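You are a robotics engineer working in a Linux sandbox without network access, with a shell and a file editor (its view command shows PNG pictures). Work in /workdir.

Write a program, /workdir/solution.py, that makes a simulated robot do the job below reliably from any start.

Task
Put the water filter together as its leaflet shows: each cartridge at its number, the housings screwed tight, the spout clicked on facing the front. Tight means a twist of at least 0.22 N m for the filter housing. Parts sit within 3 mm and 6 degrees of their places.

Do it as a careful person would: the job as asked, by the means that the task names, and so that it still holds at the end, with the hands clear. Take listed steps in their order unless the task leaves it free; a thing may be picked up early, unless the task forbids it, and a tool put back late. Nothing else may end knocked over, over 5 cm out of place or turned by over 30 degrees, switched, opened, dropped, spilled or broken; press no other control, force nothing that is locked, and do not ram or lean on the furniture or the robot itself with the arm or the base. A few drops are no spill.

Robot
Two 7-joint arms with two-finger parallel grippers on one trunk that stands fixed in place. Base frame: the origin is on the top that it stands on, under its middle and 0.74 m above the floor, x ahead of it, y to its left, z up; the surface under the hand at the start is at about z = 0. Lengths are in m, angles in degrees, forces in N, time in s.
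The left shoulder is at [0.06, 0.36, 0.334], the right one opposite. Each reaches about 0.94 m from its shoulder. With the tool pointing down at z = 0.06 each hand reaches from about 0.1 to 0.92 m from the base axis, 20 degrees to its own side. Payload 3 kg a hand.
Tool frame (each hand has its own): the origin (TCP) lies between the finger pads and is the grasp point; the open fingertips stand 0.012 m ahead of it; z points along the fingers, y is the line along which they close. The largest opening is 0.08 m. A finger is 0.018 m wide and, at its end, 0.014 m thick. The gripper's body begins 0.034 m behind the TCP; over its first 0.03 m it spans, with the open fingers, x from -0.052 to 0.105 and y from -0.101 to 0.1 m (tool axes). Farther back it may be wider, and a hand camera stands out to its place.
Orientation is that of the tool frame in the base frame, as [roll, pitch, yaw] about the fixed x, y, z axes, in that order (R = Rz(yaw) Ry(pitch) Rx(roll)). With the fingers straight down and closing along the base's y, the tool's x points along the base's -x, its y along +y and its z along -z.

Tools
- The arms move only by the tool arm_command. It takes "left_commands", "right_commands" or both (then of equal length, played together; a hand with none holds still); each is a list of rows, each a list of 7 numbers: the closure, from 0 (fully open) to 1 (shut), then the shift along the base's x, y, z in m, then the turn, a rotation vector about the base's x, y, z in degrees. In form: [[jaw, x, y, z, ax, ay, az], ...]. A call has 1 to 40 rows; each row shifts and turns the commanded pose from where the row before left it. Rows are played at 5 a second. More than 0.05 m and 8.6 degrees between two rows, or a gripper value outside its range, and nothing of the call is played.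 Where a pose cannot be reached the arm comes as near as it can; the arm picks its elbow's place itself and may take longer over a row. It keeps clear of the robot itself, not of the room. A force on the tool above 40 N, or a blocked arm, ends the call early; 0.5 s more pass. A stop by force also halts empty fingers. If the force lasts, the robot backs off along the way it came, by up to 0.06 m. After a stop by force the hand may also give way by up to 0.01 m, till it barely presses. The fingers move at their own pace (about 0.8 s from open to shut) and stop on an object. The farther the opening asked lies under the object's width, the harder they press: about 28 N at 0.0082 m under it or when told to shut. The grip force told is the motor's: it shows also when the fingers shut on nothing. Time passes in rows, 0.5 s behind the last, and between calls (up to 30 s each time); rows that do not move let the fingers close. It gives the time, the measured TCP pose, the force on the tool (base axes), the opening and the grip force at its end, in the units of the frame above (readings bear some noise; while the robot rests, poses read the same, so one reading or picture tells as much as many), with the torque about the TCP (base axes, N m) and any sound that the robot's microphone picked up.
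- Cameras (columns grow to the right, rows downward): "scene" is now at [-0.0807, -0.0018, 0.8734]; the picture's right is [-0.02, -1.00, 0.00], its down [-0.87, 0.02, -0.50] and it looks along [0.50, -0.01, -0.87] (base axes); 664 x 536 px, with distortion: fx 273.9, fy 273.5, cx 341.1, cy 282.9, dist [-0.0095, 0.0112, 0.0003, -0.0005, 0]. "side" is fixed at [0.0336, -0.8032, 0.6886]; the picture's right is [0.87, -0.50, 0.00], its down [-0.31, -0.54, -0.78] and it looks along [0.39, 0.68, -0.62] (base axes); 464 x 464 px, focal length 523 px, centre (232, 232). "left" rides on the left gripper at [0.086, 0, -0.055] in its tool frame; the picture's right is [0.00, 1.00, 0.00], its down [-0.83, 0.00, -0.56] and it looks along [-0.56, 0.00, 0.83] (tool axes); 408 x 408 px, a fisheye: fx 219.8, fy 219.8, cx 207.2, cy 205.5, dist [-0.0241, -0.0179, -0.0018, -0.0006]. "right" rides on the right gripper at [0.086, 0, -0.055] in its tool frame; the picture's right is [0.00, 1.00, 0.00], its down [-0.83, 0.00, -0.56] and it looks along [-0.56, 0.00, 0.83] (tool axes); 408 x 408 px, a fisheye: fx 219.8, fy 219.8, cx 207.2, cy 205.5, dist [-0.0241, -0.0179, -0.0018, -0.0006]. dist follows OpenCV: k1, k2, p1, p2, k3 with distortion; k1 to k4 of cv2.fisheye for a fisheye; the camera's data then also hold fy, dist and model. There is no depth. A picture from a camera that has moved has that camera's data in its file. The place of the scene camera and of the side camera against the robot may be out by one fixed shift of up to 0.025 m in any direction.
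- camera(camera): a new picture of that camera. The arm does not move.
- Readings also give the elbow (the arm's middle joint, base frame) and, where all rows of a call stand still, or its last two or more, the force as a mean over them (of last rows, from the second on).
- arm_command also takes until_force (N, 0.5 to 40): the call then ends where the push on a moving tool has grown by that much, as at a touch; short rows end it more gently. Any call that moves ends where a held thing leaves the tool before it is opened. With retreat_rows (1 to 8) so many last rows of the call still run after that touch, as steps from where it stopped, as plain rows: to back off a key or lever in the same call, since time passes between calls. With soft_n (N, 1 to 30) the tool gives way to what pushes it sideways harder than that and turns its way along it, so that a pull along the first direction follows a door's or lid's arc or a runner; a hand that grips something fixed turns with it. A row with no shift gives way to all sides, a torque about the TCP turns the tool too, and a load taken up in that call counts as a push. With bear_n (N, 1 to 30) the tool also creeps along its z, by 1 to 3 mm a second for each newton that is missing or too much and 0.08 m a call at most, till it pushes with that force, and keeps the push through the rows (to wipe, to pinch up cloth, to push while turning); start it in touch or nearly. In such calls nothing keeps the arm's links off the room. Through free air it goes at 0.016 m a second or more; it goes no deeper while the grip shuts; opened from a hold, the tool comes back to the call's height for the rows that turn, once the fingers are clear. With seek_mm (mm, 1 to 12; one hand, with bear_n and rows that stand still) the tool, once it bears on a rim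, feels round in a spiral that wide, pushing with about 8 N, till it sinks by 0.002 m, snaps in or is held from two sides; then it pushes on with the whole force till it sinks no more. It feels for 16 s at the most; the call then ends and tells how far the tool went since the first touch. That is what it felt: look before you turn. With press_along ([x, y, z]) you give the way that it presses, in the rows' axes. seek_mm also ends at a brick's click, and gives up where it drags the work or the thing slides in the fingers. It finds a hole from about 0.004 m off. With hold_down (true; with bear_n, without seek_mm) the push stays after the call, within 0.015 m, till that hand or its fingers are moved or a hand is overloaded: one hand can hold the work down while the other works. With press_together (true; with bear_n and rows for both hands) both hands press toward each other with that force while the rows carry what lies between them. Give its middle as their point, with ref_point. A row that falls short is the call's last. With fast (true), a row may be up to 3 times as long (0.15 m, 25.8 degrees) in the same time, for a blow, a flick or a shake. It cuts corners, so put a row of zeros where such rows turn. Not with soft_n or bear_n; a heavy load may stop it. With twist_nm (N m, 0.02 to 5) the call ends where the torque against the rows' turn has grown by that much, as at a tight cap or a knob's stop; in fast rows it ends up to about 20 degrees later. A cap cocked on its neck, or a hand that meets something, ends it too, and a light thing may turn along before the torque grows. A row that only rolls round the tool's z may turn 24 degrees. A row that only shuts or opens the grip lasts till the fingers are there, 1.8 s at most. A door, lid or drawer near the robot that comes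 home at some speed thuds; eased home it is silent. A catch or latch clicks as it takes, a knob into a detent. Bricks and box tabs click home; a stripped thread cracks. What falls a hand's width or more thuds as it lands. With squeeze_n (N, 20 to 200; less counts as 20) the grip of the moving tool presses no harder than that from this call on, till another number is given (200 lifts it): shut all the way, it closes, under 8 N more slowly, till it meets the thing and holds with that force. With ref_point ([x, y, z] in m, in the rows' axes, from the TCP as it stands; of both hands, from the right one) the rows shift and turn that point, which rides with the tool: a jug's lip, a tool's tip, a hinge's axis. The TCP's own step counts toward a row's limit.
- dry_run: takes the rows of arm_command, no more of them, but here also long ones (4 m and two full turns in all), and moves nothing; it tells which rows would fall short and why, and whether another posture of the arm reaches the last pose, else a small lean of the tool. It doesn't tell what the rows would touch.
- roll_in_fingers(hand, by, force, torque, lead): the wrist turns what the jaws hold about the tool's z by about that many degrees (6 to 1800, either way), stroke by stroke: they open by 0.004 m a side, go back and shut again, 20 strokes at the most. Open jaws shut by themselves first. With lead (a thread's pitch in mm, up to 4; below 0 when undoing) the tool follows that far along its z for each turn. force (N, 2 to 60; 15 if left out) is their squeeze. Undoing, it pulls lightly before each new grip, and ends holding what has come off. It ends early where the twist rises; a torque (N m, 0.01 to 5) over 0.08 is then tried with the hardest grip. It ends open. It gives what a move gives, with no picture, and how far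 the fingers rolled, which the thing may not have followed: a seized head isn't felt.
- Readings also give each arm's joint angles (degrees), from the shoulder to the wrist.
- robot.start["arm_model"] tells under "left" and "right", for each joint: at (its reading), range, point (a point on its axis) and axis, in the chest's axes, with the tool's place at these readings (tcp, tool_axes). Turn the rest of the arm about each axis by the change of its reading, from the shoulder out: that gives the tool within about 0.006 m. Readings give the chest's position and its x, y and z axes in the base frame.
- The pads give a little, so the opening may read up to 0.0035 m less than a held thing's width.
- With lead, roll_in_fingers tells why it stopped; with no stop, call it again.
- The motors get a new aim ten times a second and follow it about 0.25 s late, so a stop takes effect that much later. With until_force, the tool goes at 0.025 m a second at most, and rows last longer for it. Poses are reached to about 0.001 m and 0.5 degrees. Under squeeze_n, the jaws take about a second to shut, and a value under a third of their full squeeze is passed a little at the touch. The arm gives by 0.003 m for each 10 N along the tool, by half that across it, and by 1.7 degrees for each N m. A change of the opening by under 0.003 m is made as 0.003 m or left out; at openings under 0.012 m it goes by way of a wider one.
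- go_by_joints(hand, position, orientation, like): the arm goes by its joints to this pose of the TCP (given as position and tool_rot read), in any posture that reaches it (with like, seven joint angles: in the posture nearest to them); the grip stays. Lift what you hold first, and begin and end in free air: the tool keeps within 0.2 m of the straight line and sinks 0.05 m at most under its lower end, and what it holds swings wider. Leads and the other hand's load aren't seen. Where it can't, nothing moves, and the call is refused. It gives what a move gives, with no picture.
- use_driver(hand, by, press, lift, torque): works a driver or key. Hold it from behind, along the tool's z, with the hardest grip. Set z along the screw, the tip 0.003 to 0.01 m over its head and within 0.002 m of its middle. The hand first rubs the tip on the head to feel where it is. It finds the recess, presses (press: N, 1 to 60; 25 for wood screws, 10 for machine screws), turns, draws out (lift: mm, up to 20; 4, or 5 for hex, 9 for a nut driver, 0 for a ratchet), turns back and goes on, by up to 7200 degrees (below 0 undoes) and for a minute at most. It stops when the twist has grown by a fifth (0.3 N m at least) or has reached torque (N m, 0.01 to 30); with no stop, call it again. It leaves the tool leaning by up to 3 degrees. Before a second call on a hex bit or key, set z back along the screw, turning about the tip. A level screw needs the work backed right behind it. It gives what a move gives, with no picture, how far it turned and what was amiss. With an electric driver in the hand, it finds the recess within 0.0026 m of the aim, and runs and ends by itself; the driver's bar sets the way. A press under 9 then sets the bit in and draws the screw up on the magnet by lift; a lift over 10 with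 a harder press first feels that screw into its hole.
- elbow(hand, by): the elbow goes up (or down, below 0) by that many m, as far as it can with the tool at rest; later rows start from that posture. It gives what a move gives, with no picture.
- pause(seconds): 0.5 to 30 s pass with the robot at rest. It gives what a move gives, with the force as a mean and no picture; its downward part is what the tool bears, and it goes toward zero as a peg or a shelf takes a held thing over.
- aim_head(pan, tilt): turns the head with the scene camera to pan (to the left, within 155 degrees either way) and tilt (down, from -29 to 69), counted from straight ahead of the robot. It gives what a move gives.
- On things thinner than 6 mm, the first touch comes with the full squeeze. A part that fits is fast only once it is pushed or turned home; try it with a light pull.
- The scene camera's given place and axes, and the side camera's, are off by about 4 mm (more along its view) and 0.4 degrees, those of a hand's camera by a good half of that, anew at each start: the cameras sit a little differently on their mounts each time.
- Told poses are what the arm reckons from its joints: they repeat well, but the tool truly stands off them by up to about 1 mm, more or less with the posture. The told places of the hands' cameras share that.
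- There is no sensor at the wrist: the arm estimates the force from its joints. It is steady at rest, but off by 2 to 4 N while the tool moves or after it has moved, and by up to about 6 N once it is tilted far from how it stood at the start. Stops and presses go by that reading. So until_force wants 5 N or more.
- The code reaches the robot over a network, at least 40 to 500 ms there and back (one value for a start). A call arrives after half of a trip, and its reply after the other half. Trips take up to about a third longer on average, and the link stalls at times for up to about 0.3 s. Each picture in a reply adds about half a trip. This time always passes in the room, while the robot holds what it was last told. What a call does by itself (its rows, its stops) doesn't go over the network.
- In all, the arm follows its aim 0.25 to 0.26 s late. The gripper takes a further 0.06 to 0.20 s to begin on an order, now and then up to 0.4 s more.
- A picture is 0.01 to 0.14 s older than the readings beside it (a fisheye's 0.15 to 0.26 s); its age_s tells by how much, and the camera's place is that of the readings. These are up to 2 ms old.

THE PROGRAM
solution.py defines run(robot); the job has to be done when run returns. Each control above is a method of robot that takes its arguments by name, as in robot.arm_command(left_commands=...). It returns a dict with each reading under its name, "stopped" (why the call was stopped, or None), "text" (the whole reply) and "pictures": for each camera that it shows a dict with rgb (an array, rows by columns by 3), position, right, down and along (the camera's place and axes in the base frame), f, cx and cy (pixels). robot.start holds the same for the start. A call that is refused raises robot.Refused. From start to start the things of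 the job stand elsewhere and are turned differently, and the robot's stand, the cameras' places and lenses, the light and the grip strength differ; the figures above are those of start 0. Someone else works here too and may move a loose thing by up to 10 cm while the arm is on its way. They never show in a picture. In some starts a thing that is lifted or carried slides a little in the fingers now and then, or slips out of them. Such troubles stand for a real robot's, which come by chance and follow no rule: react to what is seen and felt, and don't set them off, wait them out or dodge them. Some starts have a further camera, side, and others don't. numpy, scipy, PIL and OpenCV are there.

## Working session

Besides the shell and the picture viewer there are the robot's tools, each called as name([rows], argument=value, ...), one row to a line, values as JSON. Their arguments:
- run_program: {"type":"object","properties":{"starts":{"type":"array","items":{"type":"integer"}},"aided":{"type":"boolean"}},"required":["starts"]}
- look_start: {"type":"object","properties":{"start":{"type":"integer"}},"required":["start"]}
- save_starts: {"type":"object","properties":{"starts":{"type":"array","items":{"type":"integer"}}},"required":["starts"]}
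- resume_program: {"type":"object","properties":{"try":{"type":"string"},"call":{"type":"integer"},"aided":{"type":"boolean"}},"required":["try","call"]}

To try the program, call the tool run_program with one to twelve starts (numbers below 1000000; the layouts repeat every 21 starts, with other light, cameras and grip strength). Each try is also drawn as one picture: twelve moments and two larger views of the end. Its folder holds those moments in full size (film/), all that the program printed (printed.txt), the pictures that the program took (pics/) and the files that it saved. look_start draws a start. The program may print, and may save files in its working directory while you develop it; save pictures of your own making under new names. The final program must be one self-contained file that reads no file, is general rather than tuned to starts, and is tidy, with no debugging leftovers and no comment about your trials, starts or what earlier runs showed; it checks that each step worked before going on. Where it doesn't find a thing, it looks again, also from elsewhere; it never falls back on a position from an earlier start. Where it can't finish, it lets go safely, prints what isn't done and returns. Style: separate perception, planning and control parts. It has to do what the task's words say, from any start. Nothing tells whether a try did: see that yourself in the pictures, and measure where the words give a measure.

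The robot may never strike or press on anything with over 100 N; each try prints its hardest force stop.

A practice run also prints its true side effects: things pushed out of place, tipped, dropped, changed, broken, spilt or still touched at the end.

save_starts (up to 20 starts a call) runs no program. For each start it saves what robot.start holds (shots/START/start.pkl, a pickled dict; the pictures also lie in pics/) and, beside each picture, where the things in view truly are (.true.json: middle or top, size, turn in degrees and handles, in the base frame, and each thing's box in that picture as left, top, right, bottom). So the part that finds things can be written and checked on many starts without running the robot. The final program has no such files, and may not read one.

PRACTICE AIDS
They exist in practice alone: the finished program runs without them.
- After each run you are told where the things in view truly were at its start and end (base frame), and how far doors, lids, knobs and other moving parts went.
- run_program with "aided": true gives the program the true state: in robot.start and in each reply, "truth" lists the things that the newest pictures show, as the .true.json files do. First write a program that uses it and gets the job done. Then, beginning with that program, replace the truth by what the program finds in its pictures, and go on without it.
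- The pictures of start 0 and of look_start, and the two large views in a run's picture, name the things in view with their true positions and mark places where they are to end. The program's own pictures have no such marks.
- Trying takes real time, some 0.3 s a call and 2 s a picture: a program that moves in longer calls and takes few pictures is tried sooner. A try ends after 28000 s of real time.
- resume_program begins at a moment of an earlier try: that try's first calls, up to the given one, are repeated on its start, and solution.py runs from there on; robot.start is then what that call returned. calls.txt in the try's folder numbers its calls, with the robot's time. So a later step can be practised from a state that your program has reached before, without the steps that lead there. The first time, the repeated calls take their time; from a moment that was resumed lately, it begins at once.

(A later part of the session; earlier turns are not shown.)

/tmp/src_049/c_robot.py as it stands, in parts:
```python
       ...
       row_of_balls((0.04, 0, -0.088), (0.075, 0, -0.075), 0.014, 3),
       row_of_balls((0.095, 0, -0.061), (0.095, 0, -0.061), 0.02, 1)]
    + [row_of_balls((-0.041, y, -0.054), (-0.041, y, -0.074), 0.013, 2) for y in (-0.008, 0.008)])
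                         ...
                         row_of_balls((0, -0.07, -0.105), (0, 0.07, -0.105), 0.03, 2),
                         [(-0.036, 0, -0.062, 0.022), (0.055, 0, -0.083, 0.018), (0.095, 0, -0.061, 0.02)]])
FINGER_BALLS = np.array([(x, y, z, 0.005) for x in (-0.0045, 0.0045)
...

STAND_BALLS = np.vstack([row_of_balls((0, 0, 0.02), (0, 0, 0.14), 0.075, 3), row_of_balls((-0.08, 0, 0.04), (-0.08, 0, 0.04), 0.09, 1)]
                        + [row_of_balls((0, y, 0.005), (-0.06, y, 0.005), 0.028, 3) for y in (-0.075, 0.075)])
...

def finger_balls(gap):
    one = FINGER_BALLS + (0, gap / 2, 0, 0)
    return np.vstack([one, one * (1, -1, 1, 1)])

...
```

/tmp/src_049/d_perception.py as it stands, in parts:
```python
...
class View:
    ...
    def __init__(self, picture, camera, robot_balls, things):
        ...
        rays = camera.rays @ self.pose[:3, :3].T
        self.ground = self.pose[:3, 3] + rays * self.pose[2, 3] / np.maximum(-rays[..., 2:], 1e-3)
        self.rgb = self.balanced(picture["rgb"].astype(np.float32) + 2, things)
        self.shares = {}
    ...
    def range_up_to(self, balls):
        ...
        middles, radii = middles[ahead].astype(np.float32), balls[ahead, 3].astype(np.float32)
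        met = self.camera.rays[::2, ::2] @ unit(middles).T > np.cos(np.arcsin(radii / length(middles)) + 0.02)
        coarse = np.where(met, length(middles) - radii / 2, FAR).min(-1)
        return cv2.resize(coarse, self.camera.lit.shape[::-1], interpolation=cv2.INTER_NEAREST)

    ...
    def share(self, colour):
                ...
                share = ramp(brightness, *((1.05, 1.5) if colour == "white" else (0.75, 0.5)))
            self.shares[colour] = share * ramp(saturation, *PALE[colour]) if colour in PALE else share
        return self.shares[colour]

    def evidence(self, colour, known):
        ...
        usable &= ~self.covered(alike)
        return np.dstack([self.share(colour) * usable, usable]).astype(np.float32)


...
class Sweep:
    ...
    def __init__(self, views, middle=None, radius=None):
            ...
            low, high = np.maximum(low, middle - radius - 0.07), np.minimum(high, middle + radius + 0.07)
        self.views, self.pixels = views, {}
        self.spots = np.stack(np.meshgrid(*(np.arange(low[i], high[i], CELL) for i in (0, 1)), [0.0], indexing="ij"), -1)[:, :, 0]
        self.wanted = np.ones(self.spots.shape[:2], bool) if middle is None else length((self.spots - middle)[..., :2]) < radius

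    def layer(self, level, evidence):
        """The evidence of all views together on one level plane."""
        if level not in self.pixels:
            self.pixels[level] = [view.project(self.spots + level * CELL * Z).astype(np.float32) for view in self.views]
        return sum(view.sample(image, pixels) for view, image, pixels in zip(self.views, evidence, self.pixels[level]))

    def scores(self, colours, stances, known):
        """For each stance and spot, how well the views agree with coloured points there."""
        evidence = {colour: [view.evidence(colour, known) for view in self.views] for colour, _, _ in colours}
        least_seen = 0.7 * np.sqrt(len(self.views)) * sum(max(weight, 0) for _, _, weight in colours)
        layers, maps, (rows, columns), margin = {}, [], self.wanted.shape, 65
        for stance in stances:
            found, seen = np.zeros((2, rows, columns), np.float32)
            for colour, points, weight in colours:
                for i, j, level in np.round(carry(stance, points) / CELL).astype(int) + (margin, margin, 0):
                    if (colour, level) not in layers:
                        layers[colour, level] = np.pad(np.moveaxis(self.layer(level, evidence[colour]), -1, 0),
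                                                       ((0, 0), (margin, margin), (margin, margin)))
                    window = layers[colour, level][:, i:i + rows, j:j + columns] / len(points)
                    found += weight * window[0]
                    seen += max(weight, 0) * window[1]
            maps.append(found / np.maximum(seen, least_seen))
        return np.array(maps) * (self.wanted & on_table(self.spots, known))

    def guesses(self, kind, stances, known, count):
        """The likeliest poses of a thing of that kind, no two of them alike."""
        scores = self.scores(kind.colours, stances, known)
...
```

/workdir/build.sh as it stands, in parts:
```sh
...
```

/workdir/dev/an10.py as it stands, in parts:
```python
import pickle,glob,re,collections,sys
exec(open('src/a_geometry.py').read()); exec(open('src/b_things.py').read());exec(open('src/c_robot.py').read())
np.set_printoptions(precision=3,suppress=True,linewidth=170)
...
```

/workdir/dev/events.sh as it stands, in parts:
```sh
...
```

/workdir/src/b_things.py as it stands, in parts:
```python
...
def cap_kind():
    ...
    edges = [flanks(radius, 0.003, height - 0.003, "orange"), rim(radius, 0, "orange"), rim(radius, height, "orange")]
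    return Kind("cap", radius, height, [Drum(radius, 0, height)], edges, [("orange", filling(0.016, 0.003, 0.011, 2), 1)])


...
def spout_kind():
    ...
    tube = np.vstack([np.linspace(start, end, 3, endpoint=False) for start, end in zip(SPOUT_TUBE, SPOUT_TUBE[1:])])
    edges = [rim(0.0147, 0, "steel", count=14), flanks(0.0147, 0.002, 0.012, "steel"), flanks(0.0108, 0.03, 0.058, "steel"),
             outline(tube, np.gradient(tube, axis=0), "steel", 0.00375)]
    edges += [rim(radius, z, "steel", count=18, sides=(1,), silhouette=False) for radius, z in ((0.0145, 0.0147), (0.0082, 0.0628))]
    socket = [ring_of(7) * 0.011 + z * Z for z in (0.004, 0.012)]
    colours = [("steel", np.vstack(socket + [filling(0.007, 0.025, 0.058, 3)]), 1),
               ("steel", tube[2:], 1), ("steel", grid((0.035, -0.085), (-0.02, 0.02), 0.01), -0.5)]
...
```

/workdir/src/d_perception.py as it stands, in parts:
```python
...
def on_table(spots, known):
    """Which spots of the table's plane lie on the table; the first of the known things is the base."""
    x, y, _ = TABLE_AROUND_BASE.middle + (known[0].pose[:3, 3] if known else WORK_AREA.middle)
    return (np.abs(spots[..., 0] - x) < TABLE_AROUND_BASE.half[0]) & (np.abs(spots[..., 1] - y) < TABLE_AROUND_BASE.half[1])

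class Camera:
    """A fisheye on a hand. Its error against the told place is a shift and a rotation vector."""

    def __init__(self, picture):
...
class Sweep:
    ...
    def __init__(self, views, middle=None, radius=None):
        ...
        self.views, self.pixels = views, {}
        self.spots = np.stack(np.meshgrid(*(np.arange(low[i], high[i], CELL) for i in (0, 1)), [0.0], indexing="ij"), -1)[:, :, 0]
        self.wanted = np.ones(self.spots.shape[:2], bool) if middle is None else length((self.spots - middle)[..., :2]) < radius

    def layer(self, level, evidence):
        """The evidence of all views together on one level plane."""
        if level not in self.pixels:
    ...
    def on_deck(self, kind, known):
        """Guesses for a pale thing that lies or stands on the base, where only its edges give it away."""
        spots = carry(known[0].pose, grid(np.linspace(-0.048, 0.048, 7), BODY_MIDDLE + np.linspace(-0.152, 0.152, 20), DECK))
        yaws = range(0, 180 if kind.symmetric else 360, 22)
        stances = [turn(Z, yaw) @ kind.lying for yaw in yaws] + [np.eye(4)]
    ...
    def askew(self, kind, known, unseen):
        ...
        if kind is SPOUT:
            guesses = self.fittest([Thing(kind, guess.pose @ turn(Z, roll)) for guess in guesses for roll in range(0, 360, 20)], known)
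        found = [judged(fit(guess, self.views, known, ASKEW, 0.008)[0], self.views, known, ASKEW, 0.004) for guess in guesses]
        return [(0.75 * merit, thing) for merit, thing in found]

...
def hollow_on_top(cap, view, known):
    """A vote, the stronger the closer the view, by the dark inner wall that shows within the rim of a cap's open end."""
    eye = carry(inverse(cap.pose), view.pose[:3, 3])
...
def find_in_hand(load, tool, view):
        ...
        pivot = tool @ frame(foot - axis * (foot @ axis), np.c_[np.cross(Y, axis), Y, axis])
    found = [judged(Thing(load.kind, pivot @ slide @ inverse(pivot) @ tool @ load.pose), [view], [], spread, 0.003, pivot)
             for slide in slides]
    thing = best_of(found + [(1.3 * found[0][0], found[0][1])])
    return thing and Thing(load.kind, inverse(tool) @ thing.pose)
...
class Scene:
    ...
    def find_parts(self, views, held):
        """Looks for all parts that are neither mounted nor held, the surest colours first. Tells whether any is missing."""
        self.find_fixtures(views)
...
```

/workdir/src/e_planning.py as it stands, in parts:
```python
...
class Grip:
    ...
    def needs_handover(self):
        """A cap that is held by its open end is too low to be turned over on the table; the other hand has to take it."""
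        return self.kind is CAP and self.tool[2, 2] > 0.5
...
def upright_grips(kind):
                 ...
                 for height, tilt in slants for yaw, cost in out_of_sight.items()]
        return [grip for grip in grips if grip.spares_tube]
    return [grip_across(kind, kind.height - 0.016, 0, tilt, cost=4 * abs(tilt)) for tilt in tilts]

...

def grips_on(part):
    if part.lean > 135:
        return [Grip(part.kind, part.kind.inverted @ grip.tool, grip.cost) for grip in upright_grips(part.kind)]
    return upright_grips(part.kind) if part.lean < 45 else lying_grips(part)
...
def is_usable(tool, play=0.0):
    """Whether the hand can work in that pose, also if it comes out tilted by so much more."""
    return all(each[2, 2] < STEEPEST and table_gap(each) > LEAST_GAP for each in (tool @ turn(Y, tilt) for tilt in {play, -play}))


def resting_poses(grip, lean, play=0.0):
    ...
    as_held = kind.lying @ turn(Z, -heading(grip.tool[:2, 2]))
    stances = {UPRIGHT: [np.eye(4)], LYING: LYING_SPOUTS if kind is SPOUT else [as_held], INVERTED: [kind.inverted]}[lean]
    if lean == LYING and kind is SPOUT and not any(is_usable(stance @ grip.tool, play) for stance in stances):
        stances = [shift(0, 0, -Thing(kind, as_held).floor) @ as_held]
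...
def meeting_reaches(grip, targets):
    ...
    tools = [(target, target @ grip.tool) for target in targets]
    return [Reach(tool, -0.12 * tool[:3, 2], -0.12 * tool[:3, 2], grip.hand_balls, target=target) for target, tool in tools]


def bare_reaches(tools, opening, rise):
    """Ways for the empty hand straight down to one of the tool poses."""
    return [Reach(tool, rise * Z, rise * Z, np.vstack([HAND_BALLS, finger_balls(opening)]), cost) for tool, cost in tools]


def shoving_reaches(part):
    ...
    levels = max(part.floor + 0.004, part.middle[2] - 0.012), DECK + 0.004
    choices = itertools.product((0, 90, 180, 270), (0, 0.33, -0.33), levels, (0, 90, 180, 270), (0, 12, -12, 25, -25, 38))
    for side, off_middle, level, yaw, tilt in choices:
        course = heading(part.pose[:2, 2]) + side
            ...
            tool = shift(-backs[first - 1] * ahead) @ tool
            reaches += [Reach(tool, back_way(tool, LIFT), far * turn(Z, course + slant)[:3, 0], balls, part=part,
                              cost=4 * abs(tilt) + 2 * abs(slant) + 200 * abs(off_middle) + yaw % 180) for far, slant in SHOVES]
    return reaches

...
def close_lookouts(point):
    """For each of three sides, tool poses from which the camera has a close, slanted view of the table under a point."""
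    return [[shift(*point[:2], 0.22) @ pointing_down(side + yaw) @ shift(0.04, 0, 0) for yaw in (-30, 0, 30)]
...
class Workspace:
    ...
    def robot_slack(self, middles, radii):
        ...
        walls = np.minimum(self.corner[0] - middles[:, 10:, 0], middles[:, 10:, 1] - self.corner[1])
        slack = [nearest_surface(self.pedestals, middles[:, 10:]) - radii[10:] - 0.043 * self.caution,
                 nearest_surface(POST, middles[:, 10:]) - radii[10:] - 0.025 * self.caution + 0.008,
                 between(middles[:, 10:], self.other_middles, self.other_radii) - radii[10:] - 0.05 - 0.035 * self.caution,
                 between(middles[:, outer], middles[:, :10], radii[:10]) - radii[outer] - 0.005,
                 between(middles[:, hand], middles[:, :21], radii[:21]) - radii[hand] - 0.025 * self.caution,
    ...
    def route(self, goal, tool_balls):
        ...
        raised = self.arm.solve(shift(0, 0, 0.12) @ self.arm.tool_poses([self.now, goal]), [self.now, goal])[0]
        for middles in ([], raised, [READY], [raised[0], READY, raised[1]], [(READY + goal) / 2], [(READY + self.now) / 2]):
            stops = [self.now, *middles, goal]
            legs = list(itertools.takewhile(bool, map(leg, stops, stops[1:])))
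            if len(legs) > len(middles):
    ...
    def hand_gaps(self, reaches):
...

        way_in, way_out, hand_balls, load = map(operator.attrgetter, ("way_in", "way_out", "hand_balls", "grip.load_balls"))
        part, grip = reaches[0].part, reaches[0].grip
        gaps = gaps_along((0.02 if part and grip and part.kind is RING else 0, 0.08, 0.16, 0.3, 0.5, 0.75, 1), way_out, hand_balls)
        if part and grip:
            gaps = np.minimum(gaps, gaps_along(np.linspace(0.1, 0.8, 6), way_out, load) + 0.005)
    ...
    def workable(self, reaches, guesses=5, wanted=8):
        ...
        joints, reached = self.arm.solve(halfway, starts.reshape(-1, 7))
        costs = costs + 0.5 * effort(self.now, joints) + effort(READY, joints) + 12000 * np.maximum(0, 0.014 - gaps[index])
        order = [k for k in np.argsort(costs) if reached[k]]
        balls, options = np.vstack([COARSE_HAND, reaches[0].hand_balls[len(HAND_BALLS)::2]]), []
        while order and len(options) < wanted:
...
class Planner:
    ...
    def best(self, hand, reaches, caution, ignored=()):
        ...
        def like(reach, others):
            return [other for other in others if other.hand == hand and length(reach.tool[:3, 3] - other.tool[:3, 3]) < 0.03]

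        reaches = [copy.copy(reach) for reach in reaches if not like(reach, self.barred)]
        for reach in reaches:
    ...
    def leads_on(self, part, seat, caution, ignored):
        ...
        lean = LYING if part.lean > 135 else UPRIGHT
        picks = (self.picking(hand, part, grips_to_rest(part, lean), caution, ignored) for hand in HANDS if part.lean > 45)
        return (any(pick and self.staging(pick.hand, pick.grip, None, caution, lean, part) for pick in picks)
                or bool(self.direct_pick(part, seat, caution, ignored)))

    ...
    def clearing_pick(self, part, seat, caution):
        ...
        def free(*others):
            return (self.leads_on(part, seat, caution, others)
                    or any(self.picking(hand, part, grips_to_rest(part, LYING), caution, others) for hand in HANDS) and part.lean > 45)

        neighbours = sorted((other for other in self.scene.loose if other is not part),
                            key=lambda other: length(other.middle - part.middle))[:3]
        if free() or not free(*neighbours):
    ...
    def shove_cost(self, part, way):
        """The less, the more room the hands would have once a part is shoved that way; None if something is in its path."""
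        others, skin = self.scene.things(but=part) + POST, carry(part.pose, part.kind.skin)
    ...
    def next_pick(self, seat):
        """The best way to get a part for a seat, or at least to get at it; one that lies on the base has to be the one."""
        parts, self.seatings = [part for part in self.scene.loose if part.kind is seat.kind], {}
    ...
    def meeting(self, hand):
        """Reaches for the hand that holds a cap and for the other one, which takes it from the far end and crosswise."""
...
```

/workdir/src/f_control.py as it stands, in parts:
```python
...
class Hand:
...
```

```bash
cd /workdir; cp -r src /tmp/src_pre_tidy; python - <<'E'
exec(open('dev/ed.py').read())
edit('src/b_things.py',[
('''    return Kind("cap", radius, height, [Drum(radius, 0, height)], edges, [("orange", filling(0.016, 0.003, 0.011, 2), 1)])
''','''    colours = [("orange", filling(0.016, 0.003, 0.011, 2), 1)]
    return Kind("cap", radius, height, [Drum(radius, 0, height)], edges, colours)
'''),
(('    edges = [rim(0.0147, 0, "steel", count=14)','    socket ='),
'''    edges = [rim(0.0147, 0, "steel", count=14), flanks(0.0147, 0.002, 0.012, "steel"),
             flanks(0.0108, 0.03, 0.058, "steel"), outline(tube, np.gradient(tube, axis=0), "steel", 0.00375)]
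    edges += [rim(radius, z, "steel", count=18, sides=(1,), silhouette=False)
              for radius, z in ((0.0145, 0.0147), (0.0082, 0.0628))]
''')])
edit('src/c_robot.py',[
(('STAND_BALLS =','\n\ndef finger_balls'),
'''STAND_BALLS = np.vstack([row_of_balls((0, 0, 0.02), (0, 0, 0.14), 0.075, 3), (-0.08, 0, 0.04, 0.09)]
                        + [row_of_balls((0, y, 0.005), (-0.06, y, 0.005), 0.028, 3) for y in (-0.075, 0.075)])
POST_BALLS = np.vstack([row_of_balls((0, 0, 0.01), (0, 0, 0.05), 0.058, 2),
                        row_of_balls((-0.1, 0, 0.1), (0.06, 0, 0.1), 0.035, 6),
                        row_of_balls((0, 0, 0.1), (-0.06, 0, 0.55), 0.025, 15)])
'''),
('''       row_of_balls((0.095, 0, -0.061), (0.095, 0, -0.061), 0.02, 1)]''','''       (0.095, 0, -0.061, 0.02)]'''),
('''0.09)]

STAND''','''0.09)]
STAND''')])
edit('src/d_perception.py',[
(('    x, y, _ = TABLE_AROUND_BASE.middle','\n\nclass Camera'),
'''    middle = TABLE_AROUND_BASE.middle + (known[0].pose[:3, 3] if known else WORK_AREA.middle)
    return (np.abs(spots - middle) < TABLE_AROUND_BASE.half)[..., :2].all(-1)
'''),
(('        self.spots = np.stack(np.meshgrid','\n    def layer'),
'''        xs, ys = (np.arange(low[axis], high[axis], CELL) for axis in (0, 1))
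        self.spots = np.dstack(np.meshgrid(xs, ys, [0.0], indexing="ij"))
        self.wanted = np.ones(self.spots.shape[:2], bool)
        if middle is not None:
            self.wanted = length((self.spots - middle)[..., :2]) < radius
'''),
('''        spots = carry(known[0].pose, grid(np.linspace(-0.048, 0.048, 7), BODY_MIDDLE + np.linspace(-0.152, 0.152, 20), DECK))
''','''        deck = grid(np.linspace(-0.048, 0.048, 7), BODY_MIDDLE + np.linspace(-0.152, 0.152, 20), DECK)
        spots = carry(known[0].pose, deck)
'''),
(('            guesses = self.fittest([Thing(kind, guess.pose @ turn(Z, roll))','        return [(0.75'),
'''            rolled = [Thing(kind, guess.pose @ turn(Z, roll)) for guess in guesses for roll in range(0, 360, 20)]
            guesses = self.fittest(rolled, known)
        guesses = [fit(guess, self.views, known, ASKEW, 0.008)[0] for guess in guesses]
        found = [judged(guess, self.views, known, ASKEW, 0.004) for guess in guesses]
'''),
('''A vote, the stronger the closer the view, by the dark inner wall that shows within the rim of a cap's open end.''','''A vote, the stronger the closer the view, by the dark inner wall that shows in a cap's open end.'''),
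('''    found = [judged(Thing(load.kind, pivot @ slide @ inverse(pivot) @ tool @ load.pose), [view], [], spread, 0.003, pivot)
             for slide in slides]
''','''    guesses = [Thing(load.kind, pivot @ slide @ inverse(pivot) @ tool @ load.pose) for slide in slides]
    found = [judged(guess, [view], [], spread, 0.003, pivot) for guess in guesses]
'''),
('''Looks for all parts that are neither mounted nor held, the surest colours first. Tells whether any is missing.''','''Looks for all parts that are neither mounted nor held, surest colours first. Tells whether any is missing.'''),
])
edit('src/e_planning.py',[
('''A cap that is held by its open end is too low to be turned over on the table; the other hand has to take it.''','''Whether a cap is held by its open end. Too flat to be turned over on the table, it has to change hands.'''),
(('    return [grip for grip in grips\n            if carry(part.pose','\n\ndef grips_on'),
'''    grips = [grip for grip in grips if carry(part.pose @ grip.tool, tips)[:, 2].min() > part.floor + 0.0005]
    return [grip for grip in grips if kind is not SPOUT or grip.spares_tube]
'''),
('''    return all(each[2, 2] < STEEPEST and table_gap(each) > LEAST_GAP for each in (tool @ turn(Y, tilt) for tilt in {play, -play}))
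''','''    tilted = (tool @ turn(Y, tilt) for tilt in {play, -play})
    return all(each[2, 2] < STEEPEST and table_gap(each) > LEAST_GAP for each in tilted)
'''),
('''    stances = {UPRIGHT: [np.eye(4)], LYING: LYING_SPOUTS if kind is SPOUT else [as_held], INVERTED: [kind.inverted]}[lean]
''','''    lying = LYING_SPOUTS if kind is SPOUT else [as_held]
    stances = {UPRIGHT: [np.eye(4)], LYING: lying, INVERTED: [kind.inverted]}[lean]
'''),
('''    return [Reach(tool, -0.12 * tool[:3, 2], -0.12 * tool[:3, 2], grip.hand_balls, target=target) for target, tool in tools]
''','''    return [Reach(tool, -0.12 * tool[:3, 2], -0.12 * tool[:3, 2], grip.hand_balls, target=target)
            for target, tool in tools]
'''),
('''    return [Reach(tool, rise * Z, rise * Z, np.vstack([HAND_BALLS, finger_balls(opening)]), cost) for tool, cost in tools]
''','''    balls = np.vstack([HAND_BALLS, finger_balls(opening)])
    return [Reach(tool, rise * Z, rise * Z, balls, cost) for tool, cost in tools]
'''),
('''    choices = itertools.product((0, 90, 180, 270), (0, 0.33, -0.33), levels, (0, 90, 180, 270), (0, 12, -12, 25, -25, 38))
''','''    quarters, tilts = (0, 90, 180, 270), (0, 12, -12, 25, -25, 38)
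    choices = itertools.product(quarters, (0, 0.33, -0.33), levels, quarters, tilts)
'''),
(('            reaches += [Reach(tool, back_way(tool, LIFT), far','    return reaches'),
'''            cost = 4 * abs(tilt) + 200 * abs(off_middle) + yaw % 180
            reaches += [Reach(tool, back_way(tool, LIFT), far * turn(Z, course + slant)[:3, 0], balls,
                              cost + 2 * abs(slant), part=part) for far, slant in SHOVES]
'''),
('''For each of three sides, tool poses from which the camera has a close, slanted view of the table under a point.''','''For each of three sides, tool poses that give the camera a close, slanted view of the table under a point.'''),
('''                 between(middles[:, 10:], self.other_middles, self.other_radii) - radii[10:] - 0.05 - 0.035 * self.caution,
''','''                 from_other_arm - radii[10:] - 0.05 - 0.035 * self.caution,
'''),
('''        slack = [nearest_surface(self.pedestals''','''        from_other_arm = between(middles[:, 10:], self.other_middles, self.other_radii)
        slack = [nearest_surface(self.pedestals'''),
('''        for middles in ([], raised, [READY], [raised[0], READY, raised[1]], [(READY + goal) / 2], [(READY + self.now) / 2]):
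''','''        for middles in ([], raised, [READY], [raised[0], READY, raised[1]],
                        [(READY + goal) / 2], [(READY + self.now) / 2]):
'''),
(('        way_in, way_out, hand_balls, load = map','        if part and grip:'),
'''        way_in, way_out, hand_balls = map(operator.attrgetter, ("way_in", "way_out", "hand_balls"))
        part, grip, load = reaches[0].part, reaches[0].grip, operator.attrgetter("grip.load_balls")
        lowest = 0.02 if part and grip and part.kind is RING else 0
        gaps = gaps_along((lowest, 0.08, 0.16, 0.3, 0.5, 0.75, 1), way_out, hand_balls)
'''),
('''        costs = costs + 0.5 * effort(self.now, joints) + effort(READY, joints) + 12000 * np.maximum(0, 0.014 - gaps[index])
''','''        costs = costs + 0.5 * effort(self.now, joints) + effort(READY, joints)
        costs += 12000 * np.maximum(0, 0.014 - gaps[index])
'''),
('''            return [other for other in others if other.hand == hand and length(reach.tool[:3, 3] - other.tool[:3, 3]) < 0.03]
''','''            return [other for other in others
                    if other.hand == hand and length(reach.tool[:3, 3] - other.tool[:3, 3]) < 0.03]
'''),
('''        picks = (self.picking(hand, part, grips_to_rest(part, lean), caution, ignored) for hand in HANDS if part.lean > 45)
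''','''        picks = (self.picking(hand, part, grips_to_rest(part, lean), caution, ignored)
                 for hand in HANDS if part.lean > 45)
'''),
(('            return (self.leads_on(part, seat, caution, others)','\n        neighbours ='),
'''            picks = (self.picking(hand, part, grips_to_rest(part, LYING), caution, others) for hand in HANDS)
            return self.leads_on(part, seat, caution, others) or part.lean > 45 and any(picks)
'''),
('''The less, the more room the hands would have once a part is shoved that way; None if something is in its path.''','''The less, the more room the hands would have once a part is shoved that way; None if that way is blocked.'''),
('''The best way to get a part for a seat, or at least to get at it; one that lies on the base has to be the one.''','''The best way to get a part for a seat, or at least to get at it; one that lies on the base goes first.'''),
('''Reaches for the hand that holds a cap and for the other one, which takes it from the far end and crosswise.''','''Reaches for the hand that holds a cap and for the other, which takes it crosswise from the far end.'''),
])
edit('src/f_control.py',[
(('            goal = self.arm.tool_poses(joints)[0]','            except Barred'),
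'''            goal = self.arm.tool_poses(joints)[0]
            angles = Rotation.from_matrix(goal[:3, :3]).as_euler("xyz", degrees=True)
            try:
                reply = self.link.call("go_by_joints", hand=self.name, position=goal[:3, 3].tolist(),
                                       orientation=angles.tolist(), like=joints.tolist())
'''),
('''        hand.load = Thing(part.kind, shift(0, (inverse(reach.grip.tool) - in_hand)[1] @ (*part.kind.middle, 1), 0) @ in_hand)
''','''        centring = (inverse(reach.grip.tool) - in_hand)[1] @ (*part.kind.middle, 1)
        hand.load = Thing(part.kind, shift(0, centring, 0) @ in_hand)
''')])
edit('src/g_job.py',[('''One stroke: brisk while the thread is known to run free, then by feel. Tells whether the housing got tight.''','''One stroke: brisk while the thread is known to run free, then by feel. Tells whether it got tight.''')])
E
awk 'length>120 {print FILENAME":"FNR": "length": "$0}' src/*.py; ./build.sh
python - <<'E'
import ast,re,collections
s=open('/workdir/solution.py').read(); t=ast.parse(s)
names=collections.Counter(re.findall(r'[A-Za-z_]\w*',s))
defs=[n.name for n in ast.walk(t) if isinstance(n,(ast.FunctionDef,ast.ClassDef))]
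defs+=[x.id for n in t.body if isinstance(n,ast.Assign) for x in ast.walk(n) if isinstance(x,ast.Name) and isinstance(x.ctx,ast.Store)]
print('unused',[d for d in defs if names[d]<2])
for f in ast.walk(t):
    if isinstance(f,ast.FunctionDef):
        st={x.id for x in ast.walk(f) if isinstance(x,ast.Name) and isinstance(x.ctx,ast.Store)}|{a.arg for a in f.args.args}; ld={x.id for x in ast.walk(f) if isinstance(x,ast.Name) and isinstance(x.ctx,ast.Load)}
        if st-ld-{'_','self'}: print(f.name,st-ld-{'_','self'})
import numpy as np
xs,ys=np.arange(3.),np.arange(4.); print(np.array_equal(np.dstack(np.meshgrid(xs, ys, [0.0], indexing="ij")),np.stack(np.meshgrid(xs,ys,[0.0], indexing="ij"), -1)[:, :, 0]))
E
OPENBLAS_NUM_THREADS=1 timeout 250 python dev/q56.py 049_start44_1730 049_start45_545 2>&1 | cut -c1-170;  OPENBLAS_NUM_THREADS=1 timeout 200 python dev/q29.py runs/049_start44 2220 spout
```

```text
2424 solution.py
unused []
True
049_start44_1730 [ 0.155 -0.282  0.026]
   shove <l [ 201. -355.   29.] tilt -25 yaw -148 c1636> from part [ 45.573 -72.932   2.679] way [-2.094 59.963  0.   ] 31s
   shove <r [ 113. -219.   57.] tilt 38 yaw 32 c1303> from part [-40.236  15.327  30.998] way [50.883 31.795  0.   ] 31s
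   housing <r [ 213. -239.   28.] tilt 46 yaw -67 c313> -> <r [268. -66. 131.] tilt -45 yaw 156 c100> seated 9s
049_start45_545 [0.515 0.351 0.017]
   shove <l [592. 380.  17.] tilt 0 yaw -70 c1149> from part [77.025 28.129  0.   ] way [-59.1    10.355   0.   ] 9s
   shove <l [449. 319.  17.] tilt 0 yaw -70 c740> from part [-18.471 -40.812   0.   ] way [-20.582  56.359   0.   ] 9s
   cartridge 1 <l [480. 415.  20.] tilt -24 yaw -160 c256> -> <l [271. 109. 116.] tilt 66 yaw -75 c101> seated 2s
24s [1043, 1045, 1049, 1051, 1054, 1056, 1059]
true [0.299, -0.263, 0.01] 95 102.0
found [ 0.297 -0.262  0.01 ] 94 [-1.516  0.944 -0.39 ]
```

```bash
cd /workdir; ./build.sh dev/wrap.py; rm -rf /tmp/src_050; cp -r src /tmp/src_050; df -h /workdir | tail -1; du -sh runs
```

```text
2515 solution.py
/dev/vda        252G  9.1G   73G  12% /
7.6G	runs
```

run_program(starts=[50,51,52,53,54,55,56,57,58,59,60,61], aided=true)

```text
start 50: the program ran to its end; ended at 1406 s after 603 calls; force stops 0; side effects: none; picture: runs/050_start50/film.png
truly, at the start (base frame, m): sealing ring middle [0.295, 0.202, 0.021], turned -96.0 degrees; sediment cartridge middle [0.295, 0.3, 0.048], turned -93.0 degrees; end cap middle [0.131, -0.156, 0.007], turned -155.0 degrees; sealing ring middle [0.366, 0.194, 0.021], turned -96.0 degrees; carbon cartridge middle [0.178, 0.238, 0.048], turned -86.0 degrees; end cap middle [0.335, -0.478, 0.007], turned 13.0 degrees; sealing ring middle [0.438, 0.186, 0.021], turned -96.0 degrees; block cartridge middle [0.32, 0.466, 0.048], turned -117.0 degrees; end cap middle [0.241, -0.408, 0.007], turned -20.0 degrees; filter housing middle [0.234, -0.308, 0.026], turned -45.0 degrees; filter housing middle [0.336, -0.278,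 0.052], turned -89.0 degrees; filter housing middle [0.454, -0.227, 0.052], turned -47.0 degrees; filter spout middle [0.409, -0.097, 0.031], turned 169.0 degrees; filter leaflet middle [0.61, 0.048, 0.133], turned -91.0 degrees; seal rest middle [0.366, 0.194, 0.009], turned -96.0 degrees; water filter base middle [0.27, -0.043, 0.03], turned -90.0 degrees
truly, at the end (base frame, m): sealing ring middle [0.265, -0.117, 0.04], turned -47.0 degrees; sediment cartridge middle [0.27, 0.064, 0.086], turned -123.0 degrees; end cap middle [0.267, -0.027, 0.132], turned 163.0 degrees; sealing ring middle [0.268, -0.027, 0.04], turned -141.0 degrees; carbon cartridge middle [0.267, -0.027, 0.086], turned -57.0 degrees; end cap middle [0.27, 0.065, 0.132], turned 89.0 degrees; sealing ring middle [0.269, 0.064, 0.04], turned -162.0 degrees; block cartridge middle [0.264, -0.116, 0.086], turned -163.0 degrees; end cap middle [0.265, -0.116, 0.132], turned 40.0 degrees; filter housing middle [0.265, -0.117, 0.095], turned -23.0 degrees; filter housing middle [0.267, -0.027, 0.095], turned -51.0 degrees; filter housing middle [0.269, 0.063, 0.095], turned 6.0 degrees; filter spout middle [0.239, -0.18, 0.069], turned -91.0 degrees; seal rest middle [0.366, 0.194, 0.009], turned -96.0 degrees

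start 51: the simulator could not run this start; take another

start 52: the simulator could not run this start; take another

start 53: the simulator could not run this start; take another

start 54: the simulator could not run this start; take another

start 55: the simulator could not run this start; take another

start 56: the simulator could not run this start; take another

start 57: the simulator could not run this start; take another

start 58: the simulator could not run this start; take another

start 59: the simulator could not run this start; take another

start 60: the simulator could not run this start; take another

start 61: the program ran to its end; ended at 1100 s after 617 calls; force stops 0; side effects: none; picture: runs/050_start61/film.png
truly, at the start (base frame, m): sealing ring middle [0.3, 0.305, 0.021], turned -97.0 degrees; sediment cartridge middle [0.402, 0.435, 0.048], turned -119.0 degrees; end cap middle [0.497, -0.204, 0.007], turned -35.0 degrees; sealing ring middle [0.371, 0.296, 0.021], turned -97.0 degrees; carbon cartridge middle [0.209, 0.402, 0.048], turned -91.0 degrees; end cap middle [0.232, -0.244, 0.007], turned -167.0 degrees; sealing ring middle [0.443, 0.287, 0.021], turned -97.0 degrees; block cartridge middle [0.522, 0.506, 0.048], turned -168.0 degrees; end cap middle [0.429, -0.379, 0.007], turned -134.0 degrees; filter housing middle [0.157, -0.078, 0.052], turned -83.0 degrees; filter housing middle [0.442, -0.048, 0.052], turned -67.0 degrees; filter housing middle [0.353, -0.214, 0.052], turned -41.0 degrees; filter spout middle [0.485, 0.075, 0.031], turned -135.0 degrees; filter leaflet middle [0.653, 0.215, 0.133], turned -87.0 degrees; seal rest middle [0.371, 0.296, 0.009], turned -97.0 degrees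; water filter base middle [0.32, 0.057, 0.03], turned -90.0 degrees
truly, at the end (base frame, m): sealing ring middle [0.319, -0.017, 0.04], turned 137.0 degrees; sediment cartridge middle [0.319, 0.162, 0.086], turned -164.0 degrees; end cap middle [0.319, 0.162, 0.132], turned 14.0 degrees; sealing ring middle [0.32, 0.072, 0.04], turned -104.0 degrees; carbon cartridge middle [0.319, 0.072, 0.086], turned -137.0 degrees; end cap middle [0.319, -0.018, 0.132], turned 147.0 degrees; sealing ring middle [0.319, 0.162, 0.04], turned -162.0 degrees; block cartridge middle [0.318, -0.017, 0.086], turned 116.0 degrees; end cap middle [0.319, 0.071, 0.132], turned -88.0 degrees; filter housing middle [0.319, 0.072, 0.095], turned -91.0 degrees; filter housing middle [0.319, 0.162, 0.095], turned -54.0 degrees; filter housing middle [0.318, -0.018, 0.095], turned -19.0 degrees; filter spout middle [0.293, -0.082, 0.069], turned -90.0 degrees; seal rest middle [0.371, 0.297, 0.009], turned -97.0 degrees; filter leaflet middle [0.653, 0.215, 0.133], turned -87.0 degrees
```

```bash
cd /workdir; ls -d runs/050* ; ls -la runs/050_start5[12] 2>/dev/null | head -20; df -h /workdir | tail -1; free -m; ps aux --sort=-rss | head -5 | cut -c1-160; wc -l solution.py; diff -r src /tmp/src_050 && echo same
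```

```text
runs/050_start50
runs/050_start51
runs/050_start52
runs/050_start53
runs/050_start54
runs/050_start55
runs/050_start56
runs/050_start57
runs/050_start58
runs/050_start59
runs/050_start60
runs/050_start61
runs/050_start51:
total 152
drwxr-xr-x   4 agent agent   4096 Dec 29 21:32 .
drwxr-xr-x 127 agent agent   4096 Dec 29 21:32 ..
drwxr-xr-x   2 agent agent   4096 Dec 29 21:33 .link
-rw-r--r--   1 agent agent   1894 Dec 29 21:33 log.txt
drwxr-xr-x   2 agent agent   4096 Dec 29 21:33 pics
-rw-r--r--   1 agent agent      0 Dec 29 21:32 printed.txt
-rw-r--r--   1 agent agent 131077 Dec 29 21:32 solution.py

runs/050_start52:
total 152
drwxr-xr-x   4 agent agent   4096 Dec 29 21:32 .
drwxr-xr-x 127 agent agent   4096 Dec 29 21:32 ..
drwxr-xr-x   2 agent agent   4096 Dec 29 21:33 .link
-rw-r--r--   1 agent agent   1879 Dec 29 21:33 log.txt
drwxr-xr-x   2 agent agent   4096 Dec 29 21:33 pics
-rw-r--r--   1 agent agent      0 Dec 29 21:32 printed.txt
-rw-r--r--   1 agent agent 131077 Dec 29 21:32 solution.py
/dev/vda        252G  9.3G   72G  12% /
               total        used        free      shared  buff/cache   available
Mem:            3984         295        3772          13          81        3689
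Swap:              0           0           0
USER       PID %CPU %MEM    VSZ   RSS TTY      STAT START   TIME COMMAND
root         1  0.4  0.3  67544 15492 ?        S<Ll 04:59   4:24 /process_api --firecracker-init --addr 0.0.0.0:2024 --max-ws-buffer-size 32768 --block-local-co
agent    17718  0.0  0.1   7112  4236 ?        R    22:39   0:00 ps aux --sort=-rss
agent    17720  0.0  0.0   7696  3348 ?        S    22:39   0:00 cut -c1-160
2515 solution.py
same
```

```bash
cd /workdir; dev/events.sh runs/050_start50 runs/050_start61
```

```text
== runs/050_start50
 552.7 cap 2: the cap has moved
1405.6 The water filter is put together.
== runs/050_start61
1099.5 The water filter is put together.
```

```bash
cd /workdir; for r in runs/050_start5[1-9] runs/050_start60; do echo "$r $(stat -c %y $r/log.txt | cut -c12-19) $(wc -l < $r/log.txt) $(tail -1 $r/log.txt | cut -c1-90)"; done; stat -c '%n %y' runs/050_start50/log.txt runs/050_start61/log.txt; dmesg 2>/dev/null | tail -8 | cut -c1-200
```

```text
runs/050_start51 21:33:08 27   37.2    = calibrate [-1.6 -3.9 -0.2 -1.7  4.8  0.8] (0.3s)
runs/050_start52 21:33:57 27   37.1    = calibrate [ 1.3  2.3 -4.8  2.1 -2.7 -0.4] (0.3s)
runs/050_start53 21:33:00 27   34.0    = calibrate [ 0.7 -0.7  4.   1.2 -1.5  6.1] (0.3s)
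runs/050_start54 21:33:14 27   43.6    = calibrate [ 1.  -2.4 -0.2  0.4  0.2  2.5] (0.3s)
runs/050_start55 21:33:43 27   47.0    = calibrate [-1.  -0.6 -1.8 -2.7  2.1 -1.2] (0.3s)
runs/050_start56 21:33:10 28   40.2    = calibrate [ 0.8  0.   2.2 -1.4 -0.9 -1.5] (0.3s)
runs/050_start57 21:34:06 27   45.5    = calibrate [-0.3  0.6  4.5 -2.1  1.2 -2.2] (0.3s)
runs/050_start58 21:34:04 27   40.9    = calibrate [ 1.2 -0.3  0.8 -2.2  1.3 -1.9] (0.3s)
runs/050_start59 21:33:39 28   38.0    = calibrate [ 1.1 -0.4  1.2  0.9 -3.2  3.7] (0.3s)
runs/050_start60 21:34:07 27   44.2    = calibrate [-0.3  0.7 -0.9  0.  -1.2  2.1] (0.3s)
runs/050_start50/log.txt 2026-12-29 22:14:14.709131898 +0000
runs/050_start61/log.txt 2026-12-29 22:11:23.249124666 +0000
```

```bash
cd /workdir; python - <<'E'
exec(open('dev/ed.py').read())
edit('src/d_perception.py',[
('''        self.views, self.pixels = views, {}
''',''),
('''        self.spots = np.dstack(np.meshgrid(xs, ys, [0.0], indexing="ij"))
''','''        self.views, self.spots = views, np.dstack(np.meshgrid(xs, ys, [0.0], indexing="ij"))
'''),
(('    def layer(self, level, evidence):','    def guesses('),
'''    def layer(self, level, evidence):
        """The evidence of all views together on one level plane. Only every third spot is projected exactly."""
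        size = self.wanted.shape[::-1]
        sparse = cv2.resize(self.spots, np.floor_divide(size, 3)) + level * CELL * Z
        return sum(view.sample(image, cv2.resize(view.project(sparse).astype(np.float32), size))
                   for view, image in zip(self.views, evidence))

    def scores(self, colours, stances, known):
        """For each stance and spot, how well the views agree with coloured points there."""
        (rows, columns), margin = self.wanted.shape, 65
        sums = np.zeros((len(stances), rows, columns, 2), np.float32)
        for colour, points, weight in colours:
            evidence = [view.evidence(colour, known) for view in self.views]
            cells = np.round(carry(np.array(stances), points) / CELL).astype(int) + (margin, margin, 0)
            for level in np.unique(cells[..., 2]):
                layer = self.layer(level, evidence) * np.float32([weight, max(weight, 0)]) / len(points)
                layer = np.pad(layer, ((margin, margin), (margin, margin), (0, 0)))
                for stance, point in np.argwhere(cells[..., 2] == level):
                    i, j, _ = cells[stance, point]
                    sums[stance] += layer[i:i + rows, j:j + columns]
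        found, seen = np.moveaxis(sums, -1, 0)
        least_seen = 0.7 * len(self.views) ** 0.5 * sum(max(weight, 0) for _, _, weight in colours)
        found /= np.maximum(seen, least_seen, out=seen)
        return found * (self.wanted & on_table(self.spots, known))

'''),
('''        self.ground = self.pose[:3, 3] + rays * self.pose[2, 3] / np.maximum(-rays[..., 2:], 1e-3)
''','''        self.ground = np.float32(self.pose[:2, 3] + rays[..., :2] * self.pose[2, 3] / np.maximum(-rays[..., 2:], 1e-3))
'''),
('''    return (np.abs(spots - middle) < TABLE_AROUND_BASE.half)[..., :2].all(-1)
''','''    within_x, within_y = (np.abs(spots[..., axis] - middle[axis]) < TABLE_AROUND_BASE.half[axis] for axis in (0, 1))
    return within_x & within_y
'''),
('''            self.shares[colour] = share * ramp(saturation, *PALE[colour]) if colour in PALE else share
''','''            self.shares[colour] = np.float16(share * ramp(saturation, *PALE[colour]) if colour in PALE else share)
'''),
('''        return np.dstack([self.share(colour) * usable, usable]).astype(np.float32)
''','''        return np.dstack([np.float32(self.share(colour)) * usable, usable])
'''),
(('        met = self.camera.rays[::2, ::2] @','        return cv2.resize(coarse'),
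'''        cosines, ranges = np.cos(np.arcsin(radii / length(middles)) + 0.02), length(middles) - radii / 2
        coarse = np.vstack([np.where(rays @ unit(middles).T > cosines, ranges, FAR).min(-1)
                            for rays in np.array_split(self.camera.rays[::2, ::2], 12)])
'''),
])
E
OPENBLAS_NUM_THREADS=1 timeout 550 python dev/q64.py runs/050_start61
```

```text
after import 86 MB
record loaded 159 MB
view                 peak +15 MB kept +4 MB 0.0s rss 171
views 10             peak +52 MB kept +42 MB 0.2s rss 213
fixtures             peak +57 MB kept +7 MB 7.8s rss 256
parts                peak +75 MB kept +23 MB 58.5s rss 300
   housing [-0.3  0.7  0. ];   housing [ 0.2 -0.2  0. ];   housing [-0.5 -0.1  0. ];   cap [0.1 3.2 0. ];   cap [ 0.4  0.3 -0. ];   cap [-0.1  0.6 -0. ];   ring [-0.8  1.9 -0.5];   ring [-0.4  1.9 -0.5];   ring [-0.9  1.8 -0.5];   cartridge 2 [-1.   2.5 -0.5];   cartridge 3 [-0.4  0.3 -0.5];   cartridge 1 [-0.2 -0.  -0.5];   spout [-1.   1.9  0.5];
next_pick ring       peak +62 MB kept +0 MB 6.5s rss 318
route                peak +2 MB kept +0 MB 0.0s rss 318
next_pick housing    peak +57 MB kept +-0 MB 4.3s rss 318
next_pick spout      peak +18 MB kept +0 MB 4.4s rss 318
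shoving              peak +62 MB kept +0 MB 4.5s rss 318
parts, fallen        peak +107 MB kept +0 MB 92.4s rss 323
max rss 380
```

```bash
cd /workdir; cat > dev/q65.py <<'E'
# the search on recorded surveys against what the run itself found:  run...
exec(open('/workdir/dev/rec.py').read())
for run in sys.argv[1:]:
    R=Run('runs/'+run); log=open('runs/'+run+'/log.txt').read(); surveys=sorted({l['survey'] for l in R.looks})[:9:2]; out=[]
    for sv in surveys:
        idx=R.tagged('survey',sv); later=[l['index'] for l in R.looks if l['index']>idx[-1]]
        if not later: continue
        was=R.scene(later[0]); sc=R.scene(idx[-1]); held=[t.kind for t in R.held(idx[-1])]
        now=max(rep.get('time_s',0) for n,k,rep in R.record[:idx[-1]] if isinstance(rep,dict))
        import re
        sc.fallen={KINDS[m[2]] for m in re.finditer(r'^ *([0-9.]+) +DROP \w+ (.*?) at',log,re.M) if float(m[1])<now}
        t0=time.time(); sc.find_parts([R.view(i) for i in idx],held)
        e=lambda s:max([np.nan_to_num(length(R.err(p,idx)[0]),nan=99) for p in s.loose],default=0)
        out.append('#%d n %d/%d err %.0f/%.0f %.0fs'%(sv,len(sc.loose),len(was.loose),e(sc),e(was),time.time()-t0))
    print(run,'new/old:',' | '.join(out),flush=True); del R
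E
(OPENBLAS_NUM_THREADS=1 timeout 560 python dev/q65.py 049_start43 049_start45 049_start48 043_start35 043_start36 > /tmp/a1.txt 2>&1 &  OPENBLAS_NUM_THREADS=1 timeout 560 python dev/q65.py 049_start44 049_start46 049_start49 043_start37 043_start38 > /tmp/a2.txt 2>&1; wait); cat /tmp/a1.txt /tmp/a2.txt
```

```text
049_start43 new/old: #1 n 13/13 err 1/3 33s | #3 n 12/12 err 1/3 23s | #5 n 10/10 err 1/3 29s | #7 n 8/8 err 1/3 18s | #9 n 6/6 err 1/3 24s
049_start45 new/old: #1 n 13/13 err 2/2 31s | #3 n 12/12 err 3/3 22s | #5 n 10/10 err 2/2 23s | #7 n 10/10 err 4/4 22s | #9 n 10/10 err 2/2 21s
049_start48 new/old: #1 n 13/13 err 1/3 31s | #3 n 11/11 err 2/3 24s | #5 n 10/10 err 2/3 33s | #7 n 9/9 err 3/3 20s | #9 n 6/6 err 2/3 21s
043_start35 new/old: #1 n 13/13 err 1/2 32s
043_start36 new/old: #1 n 13/13 err 1/1 31s
049_start44 new/old: #1 n 13/13 err 3/3 31s | #3 n 12/12 err 3/3 20s | #5 n 9/9 err 2/3 60s | #7 n 8/8 err 2/3 17s | #9 n 5/5 err 3/3 19s
049_start46 new/old: #1 n 13/13 err 1/1 31s | #3 n 11/11 err 2/2 22s | #5 n 10/10 err 1/1 31s | #7 n 8/8 err 1/1 18s | #9 n 7/7 err 1/1 18s
049_start49 new/old: #1 n 13/13 err 2/2 29s | #3 n 12/12 err 3/3 21s | #5 n 10/10 err 3/3 24s | #7 n 10/10 err 2/2 24s | #9 n 9/9 err 2/2 22s
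043_start37 new/old: #1 n 13/13 err 3/3 32s
043_start38 new/old: #1 n 13/13 err 2/2 31s
```

```bash
cd /workdir; rm -rf runs/050_start5[1-9] runs/050_start60; ./build.sh dev/wrap.py; rm -rf /tmp/src_051; cp -r src /tmp/src_051
nohup setsid bash -c 'for i in $(seq 1 2000); do echo $(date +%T) $(free -m | awk "/Mem/{print \$3, \$7}"); sleep 3; done' > /tmp/mem.txt 2>&1 < /dev/null &
sleep 1; cat /tmp/mem.txt
```

```text
2517 solution.py
nohup: failed to run command 'setsid': No such file or directory
```

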